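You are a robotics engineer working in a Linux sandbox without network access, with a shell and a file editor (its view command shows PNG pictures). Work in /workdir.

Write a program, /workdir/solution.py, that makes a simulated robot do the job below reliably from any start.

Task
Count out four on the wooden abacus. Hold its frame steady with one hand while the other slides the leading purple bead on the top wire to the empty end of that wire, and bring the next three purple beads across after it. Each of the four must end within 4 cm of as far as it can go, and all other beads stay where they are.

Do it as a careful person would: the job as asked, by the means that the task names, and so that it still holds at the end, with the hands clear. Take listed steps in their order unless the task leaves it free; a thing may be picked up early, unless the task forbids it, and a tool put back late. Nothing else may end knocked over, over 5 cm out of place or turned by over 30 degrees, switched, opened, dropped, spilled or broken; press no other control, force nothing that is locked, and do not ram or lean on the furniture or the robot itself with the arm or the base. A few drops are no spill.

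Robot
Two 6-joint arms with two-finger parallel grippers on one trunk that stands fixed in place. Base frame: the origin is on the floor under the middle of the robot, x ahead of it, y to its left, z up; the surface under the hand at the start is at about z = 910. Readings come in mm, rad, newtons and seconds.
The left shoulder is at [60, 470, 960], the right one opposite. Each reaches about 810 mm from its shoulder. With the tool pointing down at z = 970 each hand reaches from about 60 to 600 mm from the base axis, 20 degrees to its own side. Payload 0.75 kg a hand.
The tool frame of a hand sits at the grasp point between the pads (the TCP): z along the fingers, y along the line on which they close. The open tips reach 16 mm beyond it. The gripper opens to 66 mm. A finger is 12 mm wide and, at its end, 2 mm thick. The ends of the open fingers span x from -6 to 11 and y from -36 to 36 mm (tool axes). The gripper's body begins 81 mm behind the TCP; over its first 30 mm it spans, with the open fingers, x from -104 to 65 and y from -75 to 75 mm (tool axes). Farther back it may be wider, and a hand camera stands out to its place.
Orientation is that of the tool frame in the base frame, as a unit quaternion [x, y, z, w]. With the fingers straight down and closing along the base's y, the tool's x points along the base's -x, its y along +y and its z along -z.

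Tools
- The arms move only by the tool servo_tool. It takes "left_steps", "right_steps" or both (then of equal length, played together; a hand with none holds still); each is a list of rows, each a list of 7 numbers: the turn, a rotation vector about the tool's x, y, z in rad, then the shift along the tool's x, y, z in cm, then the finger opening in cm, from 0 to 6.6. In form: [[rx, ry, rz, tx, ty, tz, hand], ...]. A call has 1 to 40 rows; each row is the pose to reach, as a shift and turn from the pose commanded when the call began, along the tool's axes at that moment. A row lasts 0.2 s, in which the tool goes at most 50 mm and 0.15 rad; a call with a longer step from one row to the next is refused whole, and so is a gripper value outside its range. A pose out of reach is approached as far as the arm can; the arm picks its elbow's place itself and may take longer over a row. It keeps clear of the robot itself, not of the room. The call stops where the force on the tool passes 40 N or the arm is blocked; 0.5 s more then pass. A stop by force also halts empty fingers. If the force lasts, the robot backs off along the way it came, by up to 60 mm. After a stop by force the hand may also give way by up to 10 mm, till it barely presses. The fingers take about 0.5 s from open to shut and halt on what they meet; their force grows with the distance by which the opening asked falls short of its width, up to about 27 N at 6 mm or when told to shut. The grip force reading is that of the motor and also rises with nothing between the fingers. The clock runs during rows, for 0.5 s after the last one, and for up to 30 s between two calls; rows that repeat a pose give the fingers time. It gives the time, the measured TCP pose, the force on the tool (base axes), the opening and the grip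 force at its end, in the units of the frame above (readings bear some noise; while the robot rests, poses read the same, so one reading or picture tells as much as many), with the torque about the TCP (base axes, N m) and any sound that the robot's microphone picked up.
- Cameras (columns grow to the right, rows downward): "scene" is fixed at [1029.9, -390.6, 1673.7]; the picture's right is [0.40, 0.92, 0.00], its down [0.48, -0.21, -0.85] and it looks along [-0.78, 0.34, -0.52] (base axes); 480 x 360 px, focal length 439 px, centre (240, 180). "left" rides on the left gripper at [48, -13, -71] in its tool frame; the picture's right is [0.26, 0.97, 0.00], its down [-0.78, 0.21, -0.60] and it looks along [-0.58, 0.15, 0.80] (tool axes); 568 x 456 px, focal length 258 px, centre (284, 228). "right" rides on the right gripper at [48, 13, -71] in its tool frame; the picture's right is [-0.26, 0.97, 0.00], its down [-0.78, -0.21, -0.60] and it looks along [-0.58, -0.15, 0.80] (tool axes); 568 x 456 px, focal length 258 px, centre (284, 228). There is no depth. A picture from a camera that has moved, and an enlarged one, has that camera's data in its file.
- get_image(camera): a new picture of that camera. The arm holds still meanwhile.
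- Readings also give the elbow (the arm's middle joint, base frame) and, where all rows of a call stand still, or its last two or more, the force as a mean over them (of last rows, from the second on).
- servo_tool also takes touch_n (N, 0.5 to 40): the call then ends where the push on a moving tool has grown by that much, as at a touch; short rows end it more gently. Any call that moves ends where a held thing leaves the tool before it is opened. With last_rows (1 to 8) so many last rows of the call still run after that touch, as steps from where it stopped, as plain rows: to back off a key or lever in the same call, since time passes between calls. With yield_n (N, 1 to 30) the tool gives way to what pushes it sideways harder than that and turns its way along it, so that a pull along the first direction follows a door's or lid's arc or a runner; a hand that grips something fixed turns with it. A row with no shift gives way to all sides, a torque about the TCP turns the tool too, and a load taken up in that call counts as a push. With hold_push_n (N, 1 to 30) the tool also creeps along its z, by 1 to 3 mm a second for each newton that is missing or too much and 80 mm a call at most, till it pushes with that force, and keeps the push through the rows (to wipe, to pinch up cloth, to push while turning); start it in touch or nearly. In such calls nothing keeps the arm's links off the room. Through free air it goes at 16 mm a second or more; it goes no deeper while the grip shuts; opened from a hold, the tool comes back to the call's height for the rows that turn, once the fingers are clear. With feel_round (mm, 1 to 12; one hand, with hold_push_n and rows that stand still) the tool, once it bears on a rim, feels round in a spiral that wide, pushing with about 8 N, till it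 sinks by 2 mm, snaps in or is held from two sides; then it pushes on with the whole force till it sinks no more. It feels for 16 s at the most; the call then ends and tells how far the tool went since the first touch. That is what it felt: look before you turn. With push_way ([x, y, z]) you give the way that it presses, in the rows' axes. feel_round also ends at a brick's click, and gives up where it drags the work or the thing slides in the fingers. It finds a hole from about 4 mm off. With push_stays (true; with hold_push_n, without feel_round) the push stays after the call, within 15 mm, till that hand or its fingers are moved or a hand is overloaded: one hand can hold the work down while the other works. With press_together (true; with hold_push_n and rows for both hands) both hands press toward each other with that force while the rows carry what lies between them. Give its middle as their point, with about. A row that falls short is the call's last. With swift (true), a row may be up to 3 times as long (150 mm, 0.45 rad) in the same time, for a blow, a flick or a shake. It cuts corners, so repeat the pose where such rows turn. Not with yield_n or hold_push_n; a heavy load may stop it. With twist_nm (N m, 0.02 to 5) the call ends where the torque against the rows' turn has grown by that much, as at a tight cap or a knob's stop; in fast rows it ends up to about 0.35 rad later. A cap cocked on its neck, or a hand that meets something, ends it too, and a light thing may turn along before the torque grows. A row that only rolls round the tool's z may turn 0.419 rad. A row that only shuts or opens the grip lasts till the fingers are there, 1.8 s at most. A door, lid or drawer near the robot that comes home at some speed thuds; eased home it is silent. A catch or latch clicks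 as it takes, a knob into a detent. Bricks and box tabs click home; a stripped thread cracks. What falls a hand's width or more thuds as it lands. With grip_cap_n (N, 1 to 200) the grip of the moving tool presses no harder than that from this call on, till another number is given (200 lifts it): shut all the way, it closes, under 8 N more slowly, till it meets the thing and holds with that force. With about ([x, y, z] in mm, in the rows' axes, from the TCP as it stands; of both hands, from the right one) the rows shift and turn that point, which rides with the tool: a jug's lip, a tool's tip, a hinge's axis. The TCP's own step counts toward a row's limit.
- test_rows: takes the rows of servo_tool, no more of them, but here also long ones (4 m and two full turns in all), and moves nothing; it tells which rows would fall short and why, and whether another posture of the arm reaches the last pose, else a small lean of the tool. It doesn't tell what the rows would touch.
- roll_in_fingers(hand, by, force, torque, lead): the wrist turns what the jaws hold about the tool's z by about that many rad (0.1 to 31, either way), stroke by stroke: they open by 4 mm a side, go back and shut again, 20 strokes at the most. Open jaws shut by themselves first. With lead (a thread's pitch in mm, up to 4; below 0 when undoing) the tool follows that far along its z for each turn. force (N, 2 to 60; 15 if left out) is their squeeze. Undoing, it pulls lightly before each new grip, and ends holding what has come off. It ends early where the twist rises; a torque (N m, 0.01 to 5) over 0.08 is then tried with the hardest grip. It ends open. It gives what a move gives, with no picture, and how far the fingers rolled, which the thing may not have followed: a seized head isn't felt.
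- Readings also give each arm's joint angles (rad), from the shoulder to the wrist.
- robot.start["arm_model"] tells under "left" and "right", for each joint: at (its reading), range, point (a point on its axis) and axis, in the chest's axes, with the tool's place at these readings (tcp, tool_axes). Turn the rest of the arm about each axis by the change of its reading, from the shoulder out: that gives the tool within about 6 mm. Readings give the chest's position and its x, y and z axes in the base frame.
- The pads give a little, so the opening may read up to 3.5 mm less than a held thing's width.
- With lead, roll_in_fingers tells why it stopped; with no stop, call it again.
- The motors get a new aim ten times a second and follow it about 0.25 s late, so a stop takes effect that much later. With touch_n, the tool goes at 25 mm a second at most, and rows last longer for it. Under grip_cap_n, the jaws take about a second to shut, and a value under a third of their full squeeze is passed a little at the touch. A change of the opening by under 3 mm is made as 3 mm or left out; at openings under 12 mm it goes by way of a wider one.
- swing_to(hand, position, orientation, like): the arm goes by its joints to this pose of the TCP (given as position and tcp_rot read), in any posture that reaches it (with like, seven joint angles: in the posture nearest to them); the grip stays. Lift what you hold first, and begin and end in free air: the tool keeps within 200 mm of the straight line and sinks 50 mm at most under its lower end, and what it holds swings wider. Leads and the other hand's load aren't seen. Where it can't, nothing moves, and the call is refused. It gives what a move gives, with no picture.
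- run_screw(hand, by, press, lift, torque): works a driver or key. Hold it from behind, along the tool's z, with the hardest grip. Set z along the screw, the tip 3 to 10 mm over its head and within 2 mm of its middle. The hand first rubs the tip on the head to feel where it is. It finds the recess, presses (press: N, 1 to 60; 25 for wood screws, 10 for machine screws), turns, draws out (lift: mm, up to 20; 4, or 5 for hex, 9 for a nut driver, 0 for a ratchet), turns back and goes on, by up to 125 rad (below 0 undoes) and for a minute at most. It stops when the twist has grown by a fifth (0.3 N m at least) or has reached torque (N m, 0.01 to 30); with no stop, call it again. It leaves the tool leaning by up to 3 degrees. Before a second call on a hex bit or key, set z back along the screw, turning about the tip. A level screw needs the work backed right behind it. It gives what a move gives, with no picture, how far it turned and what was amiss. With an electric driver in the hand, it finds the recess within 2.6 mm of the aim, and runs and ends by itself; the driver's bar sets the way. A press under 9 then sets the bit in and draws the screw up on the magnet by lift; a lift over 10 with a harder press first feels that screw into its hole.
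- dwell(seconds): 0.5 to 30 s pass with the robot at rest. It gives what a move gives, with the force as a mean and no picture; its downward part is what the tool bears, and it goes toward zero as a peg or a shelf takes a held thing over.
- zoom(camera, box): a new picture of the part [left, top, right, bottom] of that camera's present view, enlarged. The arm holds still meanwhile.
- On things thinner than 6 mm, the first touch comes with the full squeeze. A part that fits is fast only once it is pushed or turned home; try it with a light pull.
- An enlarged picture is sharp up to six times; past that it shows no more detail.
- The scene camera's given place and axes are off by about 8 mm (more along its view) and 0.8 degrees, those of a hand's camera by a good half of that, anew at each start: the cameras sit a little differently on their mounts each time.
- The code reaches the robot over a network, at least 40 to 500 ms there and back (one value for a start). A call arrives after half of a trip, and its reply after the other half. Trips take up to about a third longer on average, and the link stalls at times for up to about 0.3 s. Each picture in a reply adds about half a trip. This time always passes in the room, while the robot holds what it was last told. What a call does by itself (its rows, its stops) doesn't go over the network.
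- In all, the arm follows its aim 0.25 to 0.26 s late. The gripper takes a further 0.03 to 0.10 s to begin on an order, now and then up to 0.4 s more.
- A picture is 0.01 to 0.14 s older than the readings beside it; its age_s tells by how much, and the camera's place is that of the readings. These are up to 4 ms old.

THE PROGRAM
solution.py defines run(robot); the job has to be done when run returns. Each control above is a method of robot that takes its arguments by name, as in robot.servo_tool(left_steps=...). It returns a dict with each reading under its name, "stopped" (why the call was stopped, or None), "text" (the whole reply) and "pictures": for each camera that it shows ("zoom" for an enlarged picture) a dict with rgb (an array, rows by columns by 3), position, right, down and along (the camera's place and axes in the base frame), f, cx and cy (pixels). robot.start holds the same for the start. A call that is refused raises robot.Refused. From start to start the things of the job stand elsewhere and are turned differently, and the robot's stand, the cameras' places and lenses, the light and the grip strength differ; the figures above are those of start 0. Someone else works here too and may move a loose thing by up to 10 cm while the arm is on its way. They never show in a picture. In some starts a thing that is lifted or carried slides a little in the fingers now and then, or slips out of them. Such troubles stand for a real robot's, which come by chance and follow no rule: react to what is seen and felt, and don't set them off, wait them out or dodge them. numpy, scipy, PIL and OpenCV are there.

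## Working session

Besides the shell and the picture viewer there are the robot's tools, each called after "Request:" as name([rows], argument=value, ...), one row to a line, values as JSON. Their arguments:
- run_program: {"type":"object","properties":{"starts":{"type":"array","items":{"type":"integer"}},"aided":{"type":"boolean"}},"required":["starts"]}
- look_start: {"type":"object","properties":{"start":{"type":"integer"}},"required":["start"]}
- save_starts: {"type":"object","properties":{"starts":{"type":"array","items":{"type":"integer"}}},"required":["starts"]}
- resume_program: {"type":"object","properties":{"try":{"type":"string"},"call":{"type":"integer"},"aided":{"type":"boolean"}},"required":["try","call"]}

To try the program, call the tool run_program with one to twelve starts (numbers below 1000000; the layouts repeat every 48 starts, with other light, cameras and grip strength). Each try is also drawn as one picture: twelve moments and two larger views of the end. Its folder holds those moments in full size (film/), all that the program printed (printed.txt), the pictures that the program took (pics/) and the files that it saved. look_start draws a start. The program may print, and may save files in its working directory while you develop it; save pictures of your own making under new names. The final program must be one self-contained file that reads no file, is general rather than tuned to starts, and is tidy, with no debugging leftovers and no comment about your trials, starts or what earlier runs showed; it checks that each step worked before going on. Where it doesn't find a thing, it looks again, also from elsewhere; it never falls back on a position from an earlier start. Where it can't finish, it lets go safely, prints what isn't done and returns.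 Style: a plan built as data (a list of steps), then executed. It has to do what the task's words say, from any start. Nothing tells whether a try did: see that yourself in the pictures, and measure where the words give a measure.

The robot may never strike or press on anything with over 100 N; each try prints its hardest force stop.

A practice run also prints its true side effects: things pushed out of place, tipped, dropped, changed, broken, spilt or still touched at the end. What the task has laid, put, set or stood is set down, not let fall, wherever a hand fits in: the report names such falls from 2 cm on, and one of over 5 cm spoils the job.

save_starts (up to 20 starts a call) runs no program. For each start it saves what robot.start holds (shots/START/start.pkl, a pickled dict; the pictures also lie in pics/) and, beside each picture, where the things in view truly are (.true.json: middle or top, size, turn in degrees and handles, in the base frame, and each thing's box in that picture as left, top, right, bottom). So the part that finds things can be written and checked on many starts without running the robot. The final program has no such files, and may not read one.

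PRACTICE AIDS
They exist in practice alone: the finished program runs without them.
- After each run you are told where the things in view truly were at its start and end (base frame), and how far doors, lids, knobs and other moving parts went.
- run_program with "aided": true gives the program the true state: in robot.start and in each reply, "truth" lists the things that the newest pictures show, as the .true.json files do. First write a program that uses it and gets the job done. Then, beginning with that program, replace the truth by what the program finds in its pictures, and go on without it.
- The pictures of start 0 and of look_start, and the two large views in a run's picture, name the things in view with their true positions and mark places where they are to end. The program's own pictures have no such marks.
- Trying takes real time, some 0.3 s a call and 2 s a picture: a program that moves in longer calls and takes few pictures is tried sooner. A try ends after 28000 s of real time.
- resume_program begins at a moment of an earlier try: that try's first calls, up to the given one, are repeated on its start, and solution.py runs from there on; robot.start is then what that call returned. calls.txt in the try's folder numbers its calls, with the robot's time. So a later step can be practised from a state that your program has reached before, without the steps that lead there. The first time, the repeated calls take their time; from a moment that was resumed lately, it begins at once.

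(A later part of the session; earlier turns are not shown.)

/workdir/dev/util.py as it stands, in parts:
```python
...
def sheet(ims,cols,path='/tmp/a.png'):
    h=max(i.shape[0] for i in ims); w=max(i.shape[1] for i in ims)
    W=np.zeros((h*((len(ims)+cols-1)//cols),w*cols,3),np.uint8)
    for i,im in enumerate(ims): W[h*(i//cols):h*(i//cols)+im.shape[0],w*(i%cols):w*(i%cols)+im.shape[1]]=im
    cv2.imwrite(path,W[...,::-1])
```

```bash
cd /workdir; cat dev/p2_plan.py; cat dev/exp1.py; cat dev/rec.py; cat dev/util.py; cat dev/t8.py
```

```text
# ---------------------------------------------------------------- the arms and the room they need

LINK_RADIUS = 48.0


def hand_balls(opening):
    """The hand as balls (x, y, z, radius) in the tool frame."""
    balls = []
    for back in (2, 7, 13, 20, 29, 40, 53, 66):
        radius = 1.8 + 0.21 * min(back, 50)
        low, high = -0.6 - 0.34 * min(back, 66), 9.0 + 0.22 * min(back, 66)
        balls += [(x, sign * (opening / 2 + radius + 0.04 * back), TIP[2] - back, radius)
                  for x in np.linspace(low + 0.7 * radius, high - 0.7 * radius, 3)
                  for sign in (-1, 1)]
    balls += [(x, y, -90, 21) for x in (-14, 12) for y in (-54, -27, 0, 27, 54)]
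    balls += [(0, sign * (opening / 2 + 18), -68, 23) for sign in (-1, 1)]
    balls += [(x, y, z, 19) for x, z in ((-94, -109), (-72, -120), (-45, -115)) for y in (-9, 9)]
    balls += [(52, y, -82, 16) for y in (-13, 13)]
    balls += [(0, 0, z, 40) for z in (-125, -160, -200)]
    return np.array(balls)


def abacus_gap(points):
    """Distance of points (abacus frame) from the frame, the wires and every place of a bead."""
    u, v, z = np.moveaxis(points, -1, 0)
    gaps = []
    for half in (POST_HALF, FOOT_HALF):
        out = np.abs(np.stack([np.abs(u) - POST_U, v, z - half[2]], -1)) - half
        gaps.append(np.linalg.norm(out.clip(0), axis=-1) + out.max(-1).clip(None, 0))
    across = np.hypot(v, np.abs(z[..., None] - WIRE_Z).min(-1))
    gaps.append(np.hypot(across, (np.abs(u) - POST_U).clip(0)) - 2)
    gaps.append(np.hypot(across, u - u.clip(HOME[0], HOME[-1])) - BEAD_RADIUS)
    gaps.append(np.hypot(np.hypot(v, z - WIRE_Z[0]), u - u.clip(0, HOME[-1] + TRAVEL)) - BEAD_RADIUS)
    return np.min(gaps, axis=0)


def ball_gap(a, b):
    return (cdist(a[:, :3], b[:, :3]) - a[:, 3:] - b[:, 3]).min()


class Arm:
    """Kinematics of one arm. Joints: waist, shoulder, elbow, forearm roll, wrist pitch, roll."""
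    JOINTS = [0, 1, 3, 4, 5, 6]

    def __init__(self, start, side):
        model = start["arm_model"][side]
        points = np.array(model["point"] + [model["tcp"]]) + start["chest position"]
        self.shoulder = points[1]
        upper, fore, hand = np.diff(points[[1, 3, 5, 7]], axis=0)
        self.upper, self.fore, self.hand = np.linalg.norm([upper, fore, hand], axis=1)
        self.crook = np.arctan2(upper[0], upper[2]) - model["at"][1]
        axes = np.array(model["axis"])
        self.signs = np.sign([axes[0, 2], 1, 1, axes[4, 0], 1, -axes[6, 2]])
        self.limits = np.array(model["range"])[self.JOINTS]
        self.limits[4, 0] = 0.2

    def chain(self, q):
        """Elbow, wrist, tool point and tool axes for rows of joint angles."""
        q = np.atleast_2d(q)
        upper = Rot.from_euler("ZY", np.c_[q[:, 0], q[:, 1] + self.crook])
        fore = Rot.from_euler("ZY", np.c_[q[:, 0], q[:, 1] + q[:, 2]])
        axes = (fore * Rot.from_euler("ZYZ", q[:, 3:])).as_matrix()
        elbow = self.shoulder + upper.apply(self.upper * UP)
        wrist = elbow + fore.apply(self.fore * UP)
        return elbow, wrist, wrist + self.hand * axes[..., 2], axes

    def pose(self, q):
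        _, _, p, R = self.chain(q)
        return Pose(p[0], R[0])

    def solve(self, pose):
        """Joint angles for a pose, and the length by which the arm could still stretch."""
        wrist = pose.p - self.hand * pose.R[:, 2] - self.shoulder
        a, b, far = self.upper, self.fore, np.linalg.norm(wrist)
        d = np.clip(far, 50, a + b - 0.01)
        waist, lean = np.arctan2(wrist[1], wrist[0]), np.arccos(wrist[2] / far)
        shoulder = lean - np.arccos((a * a + d * d - b * b) / (2 * a * d)) - self.crook
        fore = lean + np.arccos((b * b + d * d - a * a) / (2 * b * d))
        M = Rot.from_euler("ZY", [waist, fore]).as_matrix().T @ pose.R
        return np.array([waist, shoulder, fore - shoulder, np.arctan2(M[1, 2], M[0, 2]),
                         np.arccos(np.clip(M[2, 2], -1, 1)), np.arctan2(M[2, 1], -M[2, 0])]), a + b - far

    def joint_room(self, q):
        return np.minimum(q - self.limits[:, 0], self.limits[:, 1] - q).min()

    def balls(self, q, opening):
        """Balls round the hand and the links, base frame, for rows of joint angles."""
        elbow, wrist, p, R = self.chain(q)
        hand = hand_balls(opening)
        links = np.concatenate([np.linspace(wrist, elbow, 7)[1:],
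                                np.linspace(elbow, self.shoulder + 0 * elbow, 6)[1:3]]).swapaxes(0, 1)
        middles = np.concatenate([hand[:, :3] @ R.swapaxes(1, 2) + p[:, None], links], axis=1)
        radii = np.r_[hand[:, 3], np.full(links.shape[1], LINK_RADIUS)]
        return np.concatenate([middles, np.broadcast_to(radii[:, None], (len(p), len(radii), 1))], 2)


BEAD_OPENING, POST_OPENING = 44.0, 52.0
BEAD_DEPTH, POST_DEPTH = 6.0, 5.0       # how far the fingertips pass the middle of what they grip
HOVER, STAND_OFF = 45.0, 110.0          # distances back from a grip
END_U = HOME[-1] + TRAVEL


def grip_pose(point, along, closing, depth):
    """Tool pose that has a point between the fingertips."""
    R = np.c_[np.cross(closing, along), closing, along]
    return Pose(point - R @ (TIP - depth * UP), R)


def bead_grip(style, u):
    """Grip on a purple bead at u. Style: side, slant from upright, lean along the wire, roll."""
    side, slant, lean, roll = style
    inward = np.array([0, -side * np.sin(slant), -np.cos(slant)])
    closing = roll * np.array([0, -side * np.cos(slant), np.sin(slant)])
    along = np.cos(lean) * inward + np.sin(lean) * np.array([1, 0, 0])
    return grip_pose(np.array([u, 0, WIRE_Z[0]]), along, closing, BEAD_DEPTH)


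def post_grip(end, inward, height, dip, roll):
    """Grip on the post at one end, between two wires, coming along a level direction."""
    along = np.cos(dip) * np.array(inward, float) - np.sin(dip) * UP
    return grip_pose(np.array([end * POST_U, 0, height]), along, roll * np.cross(UP, inward), POST_DEPTH)


def reach_merit(arm, abacus, poses, opening):
    """How well an arm takes up some poses (1: amply, below 0: not at all), and its balls there."""
    q, slack = map(np.array, zip(*(arm.solve(abacus @ pose) for pose in poses)))
    merit = min((slack.min() - 4) / 45, (arm.joint_room(q) - 0.08) / 0.3,
                (2.5 - np.ptp(q, axis=0).max()) / 0.5)
    if merit < 0:
        return merit, None
    balls = arm.balls(q, opening).reshape(-1, 4)
    body = balls[(balls[:, 3] > 14) & (balls[:, 3] < LINK_RADIUS)]
    merit = min(merit, ((abacus_gap(abacus.inner(body[:, :3])) - body[:, 3]).min() - 6) / 24,
                ((body[:, 2] - body[:, 3]).min() - COUNTER_Z - 40) / 85)
    return merit, balls


def slide_options(arm, abacus):
    side = np.sign(abacus.inner(arm.shoulder)[1])
    options = []
    for slant, lean, roll in product(range(35, 86, 10), range(-35, 36, 5), (-1, 1)):
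        style = (side, np.radians(slant), np.radians(lean), roll)
        poses = [bead_grip(style, u) for u in np.linspace(HOME[6], END_U - 6, 7)]
        poses += [poses[k].backed(STAND_OFF) for k in (0, 2, 6)]
        merit, balls = reach_merit(arm, abacus, poses, BEAD_OPENING)
        if merit > 0:
            taste = abs(lean) / 150 + abs(slant - 55) / 200
            options.append((min(merit, 1) - taste, style, balls))
    return sorted(options, key=lambda option: -option[0])


def hold_options(arm, abacus):
    side = np.sign(abacus.inner(arm.shoulder)[1])
    ways = [(-1, [1, 0, 0]), (1, [-1, 0, 0]), (1, [0, -side, 0])]
    options = []
    for (end, inward), height, dip, roll in product(ways, WIRE_Z[:3] - 22.5, range(0, 71, 10), (-1, 1)):
        grip = post_grip(end, inward, height, np.radians(dip), roll)
        merit, balls = reach_merit(arm, abacus, [grip, grip.backed(STAND_OFF)], POST_OPENING)
        if merit > 0:
            taste = abs(dip - 25) / 200 + (WIRE_Z[0] - height) / 600
            options.append((min(merit, 1) - taste, grip, balls[:len(balls) // 2]))
    return sorted(options, key=lambda option: -option[0])


def choose_grips(arms, abacus):
    """The best of (merit, holding side, its grip, sliding side, its style), or None."""
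    plans = []
    for holder, slider in (("left", "right"), ("right", "left")):
        slides = slide_options(arms[slider], abacus)[:8]
        holds = hold_options(arms[holder], abacus) if slides else []
        for (hold_merit, grip, held), (slide_merit, style, swept) in product(holds, slides):
            apart = min((ball_gap(held[held[:, 3] > 9], swept[swept[:, 3] > 9]) - 15) / 50, 1)
            merits = [hold_merit, slide_merit, apart]
            if apart > 0:
                plans.append((min(merits) + 0.2 * sum(merits), holder, grip, slider, style))
    return max(plans, key=lambda plan: plan[0], default=None)


def free_way(arm, start, goal, abacus, others):
    """Joint rows from start to goal that keep the most room to the abacus and the other arm."""
    random = np.random.default_rng(0)
    vias = [(start + goal) / 2]
    for _ in range(40):
        via = start + (goal - start) * random.uniform(0, 1, 6)
        via[1:3] += random.uniform([-0.8, -0.4], [0.1, 0.5])
        vias.append(np.clip(via, arm.limits[:, 0] + 0.15, arm.limits[:, 1] - 0.15))
    ways = []
    for via in vias:
        t = np.linspace(0, 1, 25)[:, None]
        way = (1 - t) ** 2 * start + 2 * t * (1 - t) * via + t ** 2 * goal
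        balls = arm.balls(way, 66.0)
        balls = balls[:, (balls[0, :, 3] > 14) | (np.arange(balls.shape[1]) < 6)]
        rooms = np.array([(abacus_gap(abacus.inner(balls[..., :3])) - balls[..., 3]).min(1),
                          [ball_gap(step, others) for step in balls],
                          np.where(balls[..., 0] > 250, balls[..., 2] - balls[..., 3], np.inf).min(1)
                          - COUNTER_Z - 60]).min(0)
        length = np.linalg.norm(np.diff(balls[:, 0, :3], axis=0), axis=1).sum()
        stretch = (way[:, 2] - arm.crook).min()
        cost = np.mean((130 - rooms).clip(0) ** 2) / 100 + length / 150 + 200 * max(0.3 - stretch, 0)
        ways.append((cost, rooms.min(), way))
    return min(ways, key=lambda way: way[0])[1:]

NOTES=[]
class Hand:
    def __init__(s,robot,side):
        s.robot=robot; s.side=side; s.arm=Arm(robot.start,side); s.op=66
        s.cmd=Pose(robot.start[side+'_position'],Rot.from_quat(robot.start[side+'_tcp_rot']).as_matrix())
    def rows(s,poses,tag='',op=None):
        if op is not None: s.op=op
        for i in range(0,len(poses),40):
            part=poses[i:i+40]; inv=s.cmd.inverse()
            rows=[[*Rot.from_matrix((inv@p).R).as_rotvec(),*((inv@p).p/10),s.op/10] for p in part]
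            r=s.robot.servo_tool(**{s.side+'_steps':[[float(x) for x in w] for w in rows]})
            s.cmd=part[-1]
            NOTES.append((tag,s.side,s.cmd.p,s.cmd.R,len(s.robot.log)-1))
            if r['stopped'] or 'short' in r['text']: print(tag,r['stopped'],r['text'][-300:])
    def line(s,g,step=10,tag='',op=None):
        rv=Rot.from_matrix(s.cmd.R.T@g.R).as_rotvec()
        n=int(max(np.linalg.norm(g.p-s.cmd.p)/step,np.linalg.norm(rv)/0.1))+1
        s.rows([Pose(s.cmd.p+(g.p-s.cmd.p)*t,s.cmd.R@turn(rv*t)) for t in np.linspace(0,1,n+1)[1:]],tag,op)
    def way(s,w,tag):
        out=[]
        for a,b in zip(w,w[1:]):
            A,B=s.arm.pose(a),s.arm.pose(b); n=int(max(np.linalg.norm(A.p-B.p)/35,Rot.from_matrix(A.R.T@B.R).magnitude()/.13))+1
            out+=[s.arm.pose(a+(b-a)*t) for t in np.linspace(0,1,n+1)[1:]]
        s.rows(out,tag)
    def pic(s,tag):
        s.robot.get_image(camera=s.side); NOTES.append((tag,s.side,s.cmd.p,s.cmd.R,len(s.robot.log)-1))
def run(robot):
    a=[t for t in robot.start['truth'] if t['name']=='abacus'][0]
    A=Pose([a['centre'][0],a['centre'][1],910],turn(np.radians(a['yaw'])*UP))
    H={k:Hand(robot,k) for k in('left','right')}
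    m,h,grip,sl,style=choose_grips({k:H[k].arm for k in H},A); print(m,h,grip.p,np.degrees(style))
    h,sl=H[h],H[sl]
    def go(x,y,g):
        room,w=free_way(x.arm,x.arm.solve(x.cmd)[0],x.arm.solve(g)[0],A,y.arm.balls(y.arm.solve(y.cmd)[0],66)[0]); print('room',room); x.way(w,'way'); x.pic('far')
    go(h,sl,A@grip.backed(160))
    for d in (110,60,30,33,38,48,60,110):
        h.line(A@grip.backed(d),tag='hold%d'%d); h.pic('hold%d'%d)
    for k in range(3): h.rows([h.cmd]*20,'wait')
    G=lambda u,d,z=0:A@bead_grip(style,u).backed(d).shifted(z*UP)
    go(sl,h,G(33,160))
    sl.line(G(33,110),tag='s110',op=44); sl.pic('s110')
    sl.line(G(33,50),tag='s50'); sl.pic('s50')
    for u in (36,40,46,55,75,105,140,136,130,120,80,33,-28):
        sl.line(G(u,50),tag='u%d'%u)
        if u in (55,105,140,120,33,-28): sl.pic('u%d'%u)
    for z in (5,10,20,30,25,20,10,0):
        sl.line(G(-28,50,z),tag='z%d'%z)
        if z in (30,0): sl.pic('z%d'%z)
    for k in range(3): sl.rows([sl.cmd]*20,'wait')
    sl.pic('waited')
    sl.line(G(33,110),tag='s110'); sl.pic('s110')
    robot.get_image(camera='scene')


import pickle, traceback
_run = run
class _Rec:
    def __init__(s, robot): s._r = robot; s.start = robot.start; s.Refused = robot.Refused; s.log = [("start", {}, robot.start)]
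    def __getattr__(s, name):
        def call(**k):
            r = getattr(s._r, name)(**k); s.log.append((name, k, r)); return r
        return call
def run(robot):
    rec = _Rec(robot)
    try: _run(rec)
    finally: pickle.dump((rec.log, globals().get("NOTES")), open("log.pkl", "wb"))
import pickle,json,cv2,numpy as np
def true_pose(S,things):
    a=[t for t in things if t['name']=='abacus'][0]
    return S.Pose([a['centre'][0],a['centre'][1],a['centre'][2]-125],S.turn(np.radians(a['yaw'])*S.UP))
def overlay(S,view,pose,top,txt=''):
    im=(view.rgb*255).astype(np.uint8).copy()
    h,w=im.shape[:2]; g=np.stack(np.meshgrid(np.arange(w),np.arange(h)),-1).reshape(-1,2).astype(float)
    rays=view.rays(g)@pose.R; eye=pose.inner(view.camera.p)
    for k in range(6):
        m=(S.outline_gaps(eye,rays,np.full(len(g),k),top)<0).reshape(h,w).astype(np.uint8)
        cs,_=cv2.findContours(m,cv2.RETR_LIST,cv2.CHAIN_APPROX_NONE); cv2.drawContours(im,cs,-1,(0,255,255),1)
    cs,_=cv2.findContours(view.covered,cv2.RETR_LIST,cv2.CHAIN_APPROX_NONE); cv2.drawContours(im,cs,-1,(255,0,255),1)
    cv2.putText(im,txt,(5,20),0,.6,(255,0,0),2)
    return im
def sheet(ims,cols,path='/tmp/a.png'):
    h=max(i.shape[0] for i in ims); w=max(i.shape[1] for i in ims)
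    W=np.zeros((h*((len(ims)+cols-1)//cols),w*cols,3),np.uint8)
    for i,im in enumerate(ims): W[h*(i//cols):h*(i//cols)+im.shape[0],w*(i%cols):w*(i%cols)+im.shape[1]]=im
    cv2.imwrite(path,W[...,::-1])
import sol as S,sys
from util import *
np.set_printoptions(precision=1,suppress=True,linewidth=220,sign=' ')
def cover(v,tool,op):
    for sg in(-1,1):
        c=np.array([[x,sg*(op/2+y),z] for x,y,z in [(11,-2,18),(-3,-2,18),(11,3,18),(-3,3,18),(26,-1,-45),(-24,-1,-45),(30,30,-40),(-24,30,-40),(26,0,-62),(-24,0,-62)]])
        xy=v.project(tool.outer(c))[0]; cv2.fillConvexPoly(v.covered,cv2.convexHull(xy.clip(-5000,5000).astype(np.int32)),1)
ims=[]
for s in (0,9,14):
    log,notes=pickle.load(open(f'../runs/008_start{s}/log.pkl','rb')); st=log[0][2]; T=true_pose(S,st['truth'])
    stated={};true={};op={}
    for k in('left','right'):
        v=S.View(st['pictures'][k]); stated[k]=S.Pose(st[k+'_position'],S.Rot.from_quat(st[k+'_tcp_rot']).as_matrix()).inverse()@v.camera; true[k]=S.true_mount(v,stated[k],66)
    for tag,side,p,R,i in notes:
        r=log[i][2]
        if side+'_position' in r: op[side]=r[side+'_opening']; continue
        v=S.View(r['pictures'][side]); tool=v.camera@stated[side].inverse(); v.camera=tool@true[side]; cover(v,tool,op[side])
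        g=S.rough_fit(v,T,np.array([12,12,12,.05,.05,.05]),S.HOME,3000); P,n=S.fine_fit(v,g,S.HOME)
        real=T@P.inverse()@tool
        print(s,side[0],f'{tag:8s}',n,np.array(S.agreement(v,P,S.HOME)),real.outer(S.TIP)-tool.outer(S.TIP),np.degrees(S.Rot.from_matrix(real.R@tool.R.T).as_rotvec()))
        if (tag in('far','hold30') and len(ims)%3<2) or (tag=='s50'): ims.append(overlay(S,v,P,S.HOME,f'{s} {tag}'))
sheet(ims,3)
```

View /workdir/start0/pics/000_scene.png

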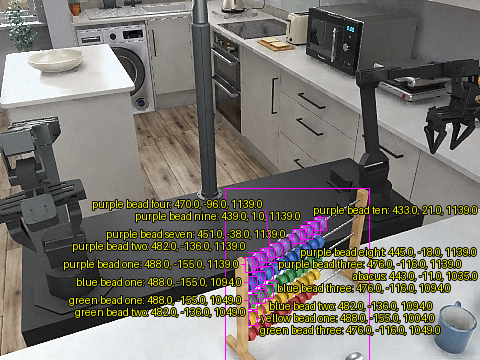

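```bash
cd /workdir/dev; cat p1_see.py p2_plan.py > sol.py; time python t8.py; cat t1.py; cat t6.py; cat lag2.py
```

```text
0 r far      632 [ 0.1  7. ] [-1.2 -9.2 -5. ] [ 5.7 -4.8 -0.1]
0 r hold110  244 [ 0.1  4. ] [-15.1  -2.3   4.2] [ 2.7 -6.1 -1.8]
0 r hold60   851 [ 0.  1.] [-2.4  0.2 12.8] [ 1.6 -6.2 -1. ]
0 r hold30   872 [ 0.  0.] [-2.6  0.3 11.6] [ 1.4 -6.4 -1.5]
0 r hold33   791 [ 0.  0.] [-6.6  7.  11.6] [-0.4 -7.6 -1.8]
0 r hold38   860 [ 0.  0.] [-2.8  1.2 11.3] [ 1.4 -6.4 -1.6]
0 r hold48   429 [ 0.1  6. ] [-21.3 -19.6   0.9] [ 5.9 -5.3 -5.6]
0 r hold60   220 [ 0.2  8. ] [-10.4 -11.2  -2.6] [ 4.3 -1.9 -2.1]
0 r hold110  713 [ 0.1  6. ] [ 0.6 -9.   1.4] [ 5.1 -4.7 -0.5]
0 l far      1069 [  1.  36.] [ -0.4   7.7 -13.3] [-3.8  3.   0.9]
0 l s110     1121 [  1.  32.] [  1.5   9.  -11.3] [-4.2  3.5  0.7]
0 l s50      1010 [  1.  20.] [  2.8   9.4 -10. ] [-4.5  3.7  0.5]
0 l u55      1052 [  1.  25.] [ 3.3  9.5 -9.7] [-4.5  3.8  0.5]
0 l u105     1000 [  1.  20.] [  0.5   9.  -10.6] [-4.2  2.9  1.4]
0 l u140     1196 [  1.  20.] [ -3.7  10.8 -11.4] [-4.6  3.5  2. ]
0 l u120     1126 [  1.  13.] [ -1.8  10.1 -10.4] [-4.5  3.6  1.5]
0 l u33      1044 [  1.  18.] [  3.1   9.5 -10.3] [-4.6  3.6  0.5]
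0 l u-28     1055 [  1.  23.] [ 2.5  7.7 -9.3] [-4.5  3.5  0.5]
0 l z30      622 [  1.  20.] [-9.7 14.6 -9.3] [-2.4  0.6  1.5]
0 l z0       1054 [  1.  22.] [ 1.7  8.3 -9.3] [-4.4  3.3  0.5]
0 l waited   851 [  1.  23.] [  0.1   8.1 -11. ] [-3.7  1.7  1. ]
0 l s110     1092 [  1.  32.] [  1.6   8.8 -11.5] [-4.1  3.3  0.8]
9 r far      445 [ 0.  0.] [  7.2  11.    7.1] [ 1.6  0.1  0.8]
9 r hold110  503 [ 0.  0.] [ 7.1  5.  -3.3] [ 3.4  0.7  0.6]
9 r hold60   626 [ 0.  0.] [  7.8  -0.1 -12.1] [ 5.3  1.2  0.5]
9 r hold30   612 [ 0.  0.] [  5.9  13.9 -72.1] [22.1  1.3 -5.6]
9 r hold33   610 [ 0.  0.] [  6.   17.4 -73.4] [24.1  1.3 -6.1]
9 r hold38   584 [ 0.  0.] [  5.1  14.6 -71.9] [23.3  1.6 -5.7]
9 r hold48   611 [ 0.  0.] [  4.   13.8 -72.7] [21.1  1.9 -4.9]
9 r hold60   304 [ 0.  0.] [  2.2  25.1 -42.9] [13.6 -2.2 -7.3]
9 r hold110  313 [ 0.  0.] [ -3.8  38.  -63.3] [17.2 -0.8 -5.5]
9 l far      1004 [ 1.  8.] [-13.1 -14.7   3.8] [-1.3 -0.4  0.3]
9 l s110     1032 [ 1.  9.] [-11.7 -12.6   1.7] [-1.1 -0.6 -0.4]
9 l s50      1029 [ 1.  8.] [-10.6 -11.4   1.3] [-1.1 -0.3 -0.8]
9 l u55      1052 [ 1.  4.] [-11.8 -10.6   1.3] [-1.2 -1.  -0.9]
9 l u105     592 [ 0.  0.] [-7.4  5.3  7.1] [-0.2  1.1 -8. ]
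9 l u140     697 [ 0.  0.] [-10.9  -5.   10.5] [ 1.4  3.8 -2.6]
9 l u120     716 [ 0.  0.] [-11.   -2.4  15.4] [ 0.5  2.4 -4.1]
9 l u33      1011 [ 1.  8.] [-13.   -8.9   1.7] [-1.4 -0.9 -1. ]
9 l u-28     819 [  1.  22.] [-14.3  -9.6   0.4] [-0.2 -1.5  0.2]
9 l z30      941 [  0.9  21. ] [-17.1  12.2   1.9] [-2.5 -1.7 -1.9]
9 l z0       601 [  1.  23.] [-14.3   2.3   2.4] [-1.1 -1.1 -1.8]
9 l waited   655 [  1.  22.] [-17.3  -4.8   0.5] [-1. -2. -0.]
9 l s110     1034 [ 1.  9.] [-12.2 -12.2   1.5] [-1.1 -0.8 -0.5]
14 r far      652 [ 0.1  4. ] [  2.2   0.8 -23.9] [ 3.7 -2.6 -2.4]
14 r hold110  627 [ 0.1  5. ] [  1.3  -3.1 -19.6] [ 3.5 -2.8 -2.1]
14 r hold60   800 [ 0.1  5. ] [  1.3  -0.8 -15.8] [ 4.1 -3.1 -2.1]
14 r hold30   1050 [ 0.  1.] [ 0.7 -1.1 -1. ] [-1.9 -1.5 -2.2]
14 r hold33   1102 [ 0.  1.] [ 0.5 -1.5 -1. ] [-1.8 -1.5 -2.1]
14 r hold38   1200 [ 0.  1.] [ 0.  -1.9 -0.7] [-1.7 -1.5 -2.1]
14 r hold48   406 [ 0.  0.] [-10.3  24.4 -20.6] [-0.8 -1.7 -4.4]
14 r hold60   923 [ 0.  2.] [ 0.8 -1.2 -1.4] [-1.3 -1.5 -1.9]
14 r hold110  793 [ 0.1  4. ] [ 2.1  2.3 -9.6] [ 2.4 -2.3 -2.4]
14 l far      856 [  1.  37.] [-7.6 -3.6  3.7] [ 2.7 -4.3 -2.3]
14 l s110     954 [  1.  29.] [-6.3 -5.2  4.6] [ 3.3 -4.1 -2.7]
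14 l s50      975 [  1.  24.] [-5.5 -5.8  4.6] [ 3.5 -3.9 -2.6]
14 l u55      948 [  0.9  21. ] [-5.  -5.9  4.4] [ 3.6 -3.8 -2.9]
14 l u105     788 [  0.8  17. ] [-6.8 -3.1  4.9] [ 3.8 -4.1 -2.6]
14 l u140     864 [  0.8  18. ] [-4.3 -7.3  3.8] [ 3.9 -3.6 -3.1]
14 l u120     729 [  0.8  17. ] [-4.  -7.   3.3] [ 3.8 -3.7 -3.1]
14 l u33      1006 [  1.  24.] [-5.2 -5.8  4.7] [ 3.5 -3.9 -2.6]
14 l u-28     993 [  0.9  26. ] [  2.6  12.6   5.1] [ 3.5 -3.9 -2.6]
14 l z30      1036 [  1.  25.] [-4.9 -6.2  5.4] [ 3.8 -3.9 -2.2]
14 l z0       920 [  0.9  27. ] [  2.4  13.1   4.9] [ 3.3 -3.9 -2.7]
14 l waited   890 [  0.9  28. ] [  2.8  12.8   4.5] [ 3.4 -3.9 -2.8]
14 l s110     912 [  1.  31.] [-6.2 -5.8  4.4] [ 3.2 -4.1 -2.5]
import p1_see as S, time
from util import *
np.set_printoptions(precision=1,suppress=True,linewidth=200)
mid=S.Pose([460,0,910],np.eye(3))
for s in range(48):
    st=pickle.load(open(f'../shots/{s}/start.pkl','rb')); T=true_pose(S,json.load(open(f'../shots/{s}/pics/000_scene.true.json'))['things'])
    v=S.View(st['pictures']['scene']); t=time.time()
    r=S.rough_fit(v,mid,np.array([130,170,10,.015,.015,2.5]),S.HOME,12000); t1=time.time()
    p,n=S.fine_fit(v,r,S.HOME)
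    e=lambda p:np.r_[p.outer([0,0,160])-T.outer([0,0,160]),np.degrees(S.Rot.from_matrix(p.R@T.R.T).as_rotvec())]
    print(s,e(r),e(p),n,np.round(S.agreement(v,p,S.HOME),2),'%.1f %.1f'%(t1-t,time.time()-t1))
import sol as S,time
from util import *
np.set_printoptions(precision=2,suppress=True,linewidth=200)
for s in range(48):
    st=pickle.load(open(f'../shots/{s}/start.pkl','rb')); T=true_pose(S,json.load(open(f'../shots/{s}/pics/000_scene.true.json'))['things'])
    arms={k:S.Arm(st,k) for k in('left','right')}; t=time.time()
    p=S.choose_grips(arms,T); t=time.time()-t
    if p is None: print(s,None); continue
    m,h,g,sl,style=p
    sk=min(arms[sl].solve(T@S.bead_grip(style,u))[1] for u in(S.HOME[6],S.END_U-6))
    print(s,'%.2f'%m,h[0],np.round(g.outer(S.TIP)),np.round(g.R[:,2],1),'camup' if g.R[2,0]>0 else 'camdn','%.0f'%arms[h].solve(T@g)[1],'|',np.degrees(style[1:3]),'cam->empty' if S.bead_grip(style,0).R[0,0]<0 else 'cam->full','%.0f'%sk,'%.1fs'%t)
import sol as S,sys
from util import *
np.set_printoptions(precision=1,suppress=True,linewidth=220,sign=' ')
def jac(arm,q):
    P=arm.pose(q); J=[]
    for e in np.eye(6):
        Q=arm.pose(q+1e-5*e); J.append(np.r_[(Q.p-P.p)/1000,S.Rot.from_matrix(Q.R@P.R.T).as_rotvec()]/1e-5)
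    return np.array(J).T
data={}
for s in (0,9,14):
    log,notes=pickle.load(open(f'../runs/008_start{s}/log.pkl','rb')); arms={k:S.Arm(log[0][2],k) for k in('left','right')}; qp={}
    for tag,side,p,R,i in notes:
        r=log[i][2]
        if side+'_position' not in r: continue
        a=arms[side]; q=np.array(r[side+'_joint angles'])[a.JOINTS]*a.signs; qc=a.solve(S.Pose(p,R))[0]
        tau=jac(a,q).T@np.r_[r[side+'_ft_force'],r[side+'_torque']]
        data.setdefault((s,side),[]).append(np.r_[qc-q,tau])
        if s==0: print(f'{tag:7s}',np.array(r[side+'_position'])-p,'dq',np.round((q-qp.get(side,q))*1000).astype(int),'e',np.round((qc-q)*1000).astype(int),'tau',tau)
        qp[side]=q
np.set_printoptions(precision=2)
for k,d in data.items():
    d=np.array(d); fits=[np.polyfit(d[:,6+j],d[:,j]*1000,1) for j in range(6)]
    print(k,'mrad/Nm',np.array(fits)[:,0],'off',np.array(fits)[:,1],'res',np.array([np.std(np.polyval(fits[j],d[:,6+j])-d[:,j]*1000) for j in range(6)]),'range',np.ptp(d[:,:6],axis=0)*500)
real	0m40.571s
user	0m36.310s
sys	0m5.276s
```

```bash
cd /workdir/dev; cp p1_see.py p1_old.py; python - <<'EOF'
import pickle,glob
for f in ['../runs/006_start2/log.pkl','../runs/007_start2/log.pkl']:
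    try: log=pickle.load(open(f,'rb'))
    except Exception as e: print(e); continue
    log=log[0] if isinstance(log,tuple) else log
    for n,k,r in log:
        if n=='servo_tool' and ('short' in r['text'] or r['stopped']):
            print(r['text']); print({k:v for k,v in r.items() if k not in('text','truth','pictures')}); break
st=pickle.load(open('../shots/0/start.pkl','rb'))
print(st['arm_model']['left']['range']); print({k:v for k,v in st['pictures']['left'].items() if k!='rgb'})
import numpy as np,cv2
ims=[cv2.resize(pickle.load(open(f'../shots/{s}/start.pkl','rb'))['pictures']['scene']['rgb'],(200,150),interpolation=cv2.INTER_AREA) for s in range(48)]
from util import sheet
sheet(ims,8)
EOF
```

```text
Traceback (most recent call last):
  File "<stdin>", line 6, in <module>
ValueError: not enough values to unpack (expected 3, got 2)
```

View /tmp/a.png

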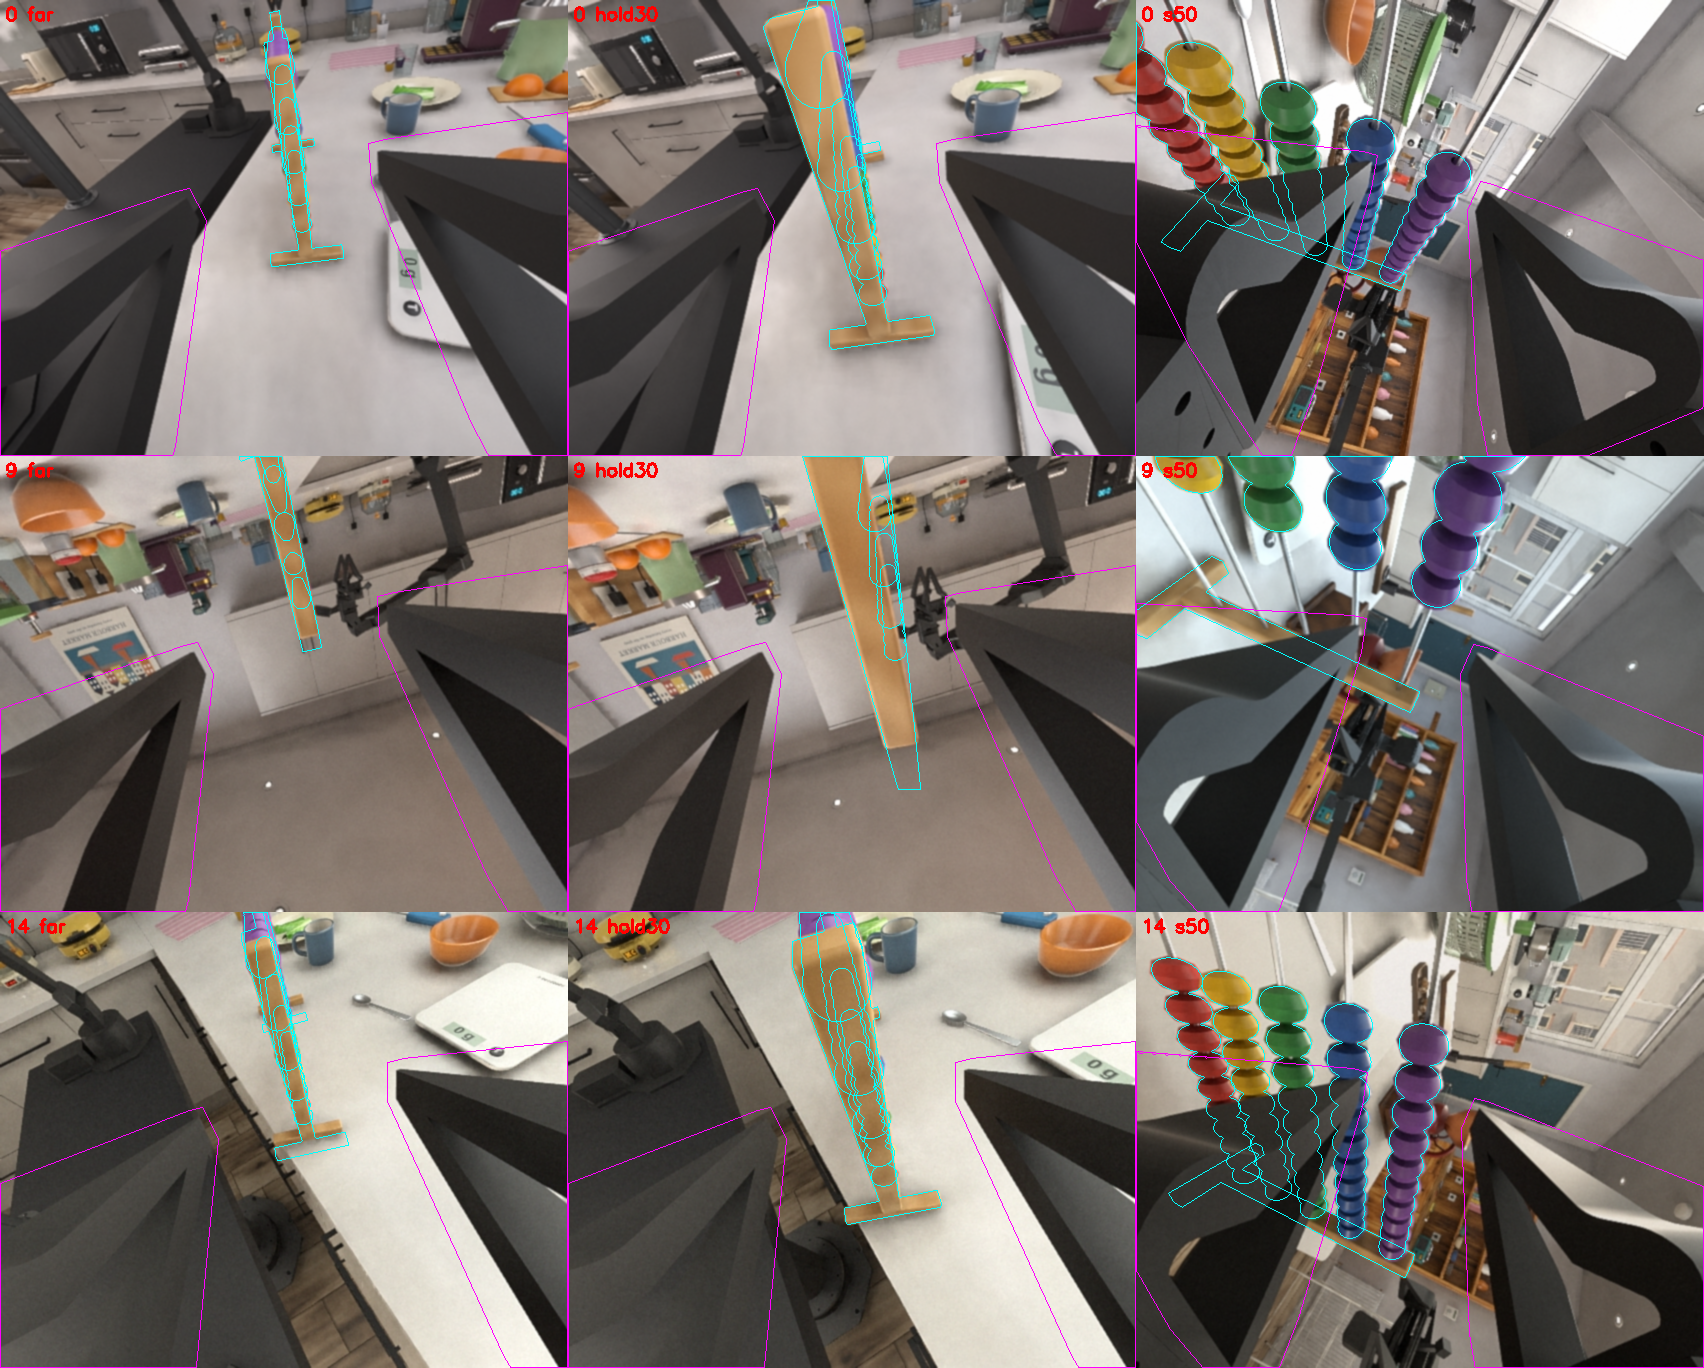

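```bash
cd /workdir/dev; grep -h -i -m3 "short" ../runs/00[5-7]*/printed.txt ../runs/00[5-7]*/calls.txt | cut -c1-600 | head; python - <<'EOF'
import pickle,glob
for f in ['../runs/006_start2/log.pkl','../runs/007_start2/log.pkl']:
    try: log=pickle.load(open(f,'rb'))
    except Exception as e: print(e); continue
    log=log[0] if isinstance(log,tuple) else log
    for e in log:
        r=e[-1]
        if isinstance(r,dict) and 'text' in r and ('short' in r['text'] or r.get('stopped')):
            print(r['text'][:1500]); print({k:v for k,v in r.items() if k not in('text','truth','pictures')}); break
st=pickle.load(open('../shots/0/start.pkl','rb'))
print(st['arm_model']['left']['range']); print({k:v for k,v in st['pictures']['left'].items() if k!='rgb'})
log,notes=pickle.load(open('../runs/008_start0/log.pkl','rb'))
print(log[1][2]['text']); print({k:v for k,v in log[1][2].items() if k not in('text','truth','pictures')})
EOF
```

```text
left hand would fall short: row 1 (row 1: the arm is stretched; short by 62.0 mm and 0.0 rad; no clear posture reaches the last pose from here)
time: 1.7
left_position: [299.2, 470.4, 1239.8]
left_tcp_rot: [-0.002, 1.0, 0.0, -0.001]
left_ft_force: [-9.8, -1.3, -14.3]
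left_torque: [0.05, -0.12, 0.05]
left_opening: 66.0
left_grasp_force: 0.0
left_joint angles: [-0.002, -0.213, 0.0, 1.166, 0.0, 2.19, 0.0]
left_elbow: [55.0, 470.1, 1266.0]
left hand out of reach, approached as far as the arm can: row 5 (row 5: joint 5 at its end (1 is at the shoulder); short by 11.0 mm and 0.0 rad)
right_position: [300.4, -470.0, 1158.1]
right_tcp_rot: [0.002, 1.0, 0.0, -0.004]
right_ft_force: [-0.6, -0.6, -1.5]
right_torque: [0.04, -0.34, 0.02]
right_opening: 66.0
right_grasp_force: 0.1
right_joint angles: [0.0, -0.335, 0.0, 1.585, 0.0, 1.901, 0.003]
right_elbow: [17.1, -470.1, 1262.8]
left joints allow a turn about the tool's z of: [2.967, -2.967]
chest position: [0.1, -0.1, 959.8]
chest axes: [[1.0, 0.0, 0.0], [0.0, 1.0, 0.0], [0.0, 0.0, 1.0]]
{'stopped': None, 'time': 1.7, 'left_position': [299.2, 470.4, 1239.8], 'left_tcp_rot': [-0.002, 1.0, 0.0, -0.001], 'left_ft_force': [-9.8, -1.3, -14.3], 'left_torque': [0.05, -0.12, 0.05], 'left_opening': 66.0, 'left_grasp_force': 0.0, 'left_joint angles': [-0.002, -0.213, 0.0, 1.166, 0.0, 2.19, 0.0], 'left_elbow': [55.0, 470.1, 1266.0], 'left hand out of reach, approached as far as the arm can': 'row 5 (row 5: joint 5 at its end (1 is at the shoulder); short by 11.0 mm and 0.0 rad)', 'right_position': [300.4, -470.0, 1158.1], 'right_tcp_rot': [0.002, 1.0, 0.0, -0.004], 'right_ft_force': [-0.6, -0.6, -1.5], 'right_torque': [0.04, -0.34, 0.02], 'right_opening': 66.0, 'right_grasp_force': 0.1, 'right_joint angles': [0.0, -0.335, 0.0, 1.585, 0.0, 1.901, 0.003], 'right_elbow': [17.1, -470.1, 1262.8], "left joints allow a turn about the tool's z of": [2.967, -2.967], 'chest position': [0.1, -0.1, 959.8], 'chest axes': [[1.0, 0.0, 0.0], [0.0, 1.0, 0.0], [0.0, 0.0, 1.0]]}
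[[-3.05433, 3.05433], [-1.81514, 1.22173], [0.0, 0.0], [0.03491, 3.10669], [-3.05433, 3.05433], [-1.8326, 2.19911], [-3.05433, 3.05433]]
{'position': array([ 251.8,  457.6, 1229.3]), 'right': array([-2.565e-01,  9.666e-01, -8.000e-04]), 'down': array([0.7801, 0.2075, 0.5903]), 'along': array([ 0.5707,  0.1507, -0.8072]), 'f': 257.6, 'cx': 284.0, 'cy': 228.0, 'age_s': 0.025}
time: 7.0
left_position: [300.4, 470.1, 1158.3]
left_tcp_rot: [0.0, 1.0, -0.002, -0.004]
left_ft_force: [-1.9, -1.2, -2.5]
left_torque: [0.09, -0.21, 0.06]
left_opening: 66.0
left_grasp_force: 0.0
left_joint angles: [-0.003, -0.335, 0.0, 1.583, 0.003, 1.901, -0.003]
left_elbow: [17.1, 470.0, 1263.1]
right_position: [541.8, -333.7, 1141.4]
right_tcp_rot: [0.457, 0.618, 0.378, -0.515]
right_ft_force: [-29.3, 2.8, -7.2]
right_torque: [-0.14, -0.03, -0.03]
right_opening: 66.0
right_grasp_force: 0.0
right_joint angles: [-0.094, 0.73, 0.0, 0.73, 1.421, 1.979, 1.618]
right_elbow: [303.0, -493.1, 1144.1]
right joints allow a turn about the tool's z of: [1.396, -4.538]
chest position: [0.0, -0.1, 960.0]
chest axes: [[1.0, 0.0, 0.0], [0.0, 1.0, 0.0], [0.0, 0.0, 1.0]]
{'stopped': None, 'time': 7.0, 'left_position': [300.4, 470.1, 1158.3], 'left_tcp_rot': [0.0, 1.0, -0.002, -0.004], 'left_ft_force': [-1.9, -1.2, -2.5], 'left_torque': [0.09, -0.21, 0.06], 'left_opening': 66.0, 'left_grasp_force': 0.0, 'left_joint angles': [-0.003, -0.335, 0.0, 1.583, 0.003, 1.901, -0.003], 'left_elbow': [17.1, 470.0, 1263.1], 'right_position': [541.8, -333.7, 1141.4], 'right_tcp_rot': [0.457, 0.618, 0.378, -0.515], 'right_ft_force': [-29.3, 2.8, -7.2], 'right_torque': [-0.14, -0.03, -0.03], 'right_opening': 66.0, 'right_grasp_force': 0.0, 'right_joint angles': [-0.094, 0.73, 0.0, 0.73, 1.421, 1.979, 1.618], 'right_elbow': [303.0,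 -493.1, 1144.1], "right joints allow a turn about the tool's z of": [1.396, -4.538], 'chest position': [0.0, -0.1, 960.0], 'chest axes': [[1.0, 0.0, 0.0], [0.0, 1.0, 0.0], [0.0, 0.0, 1.0]]}
```

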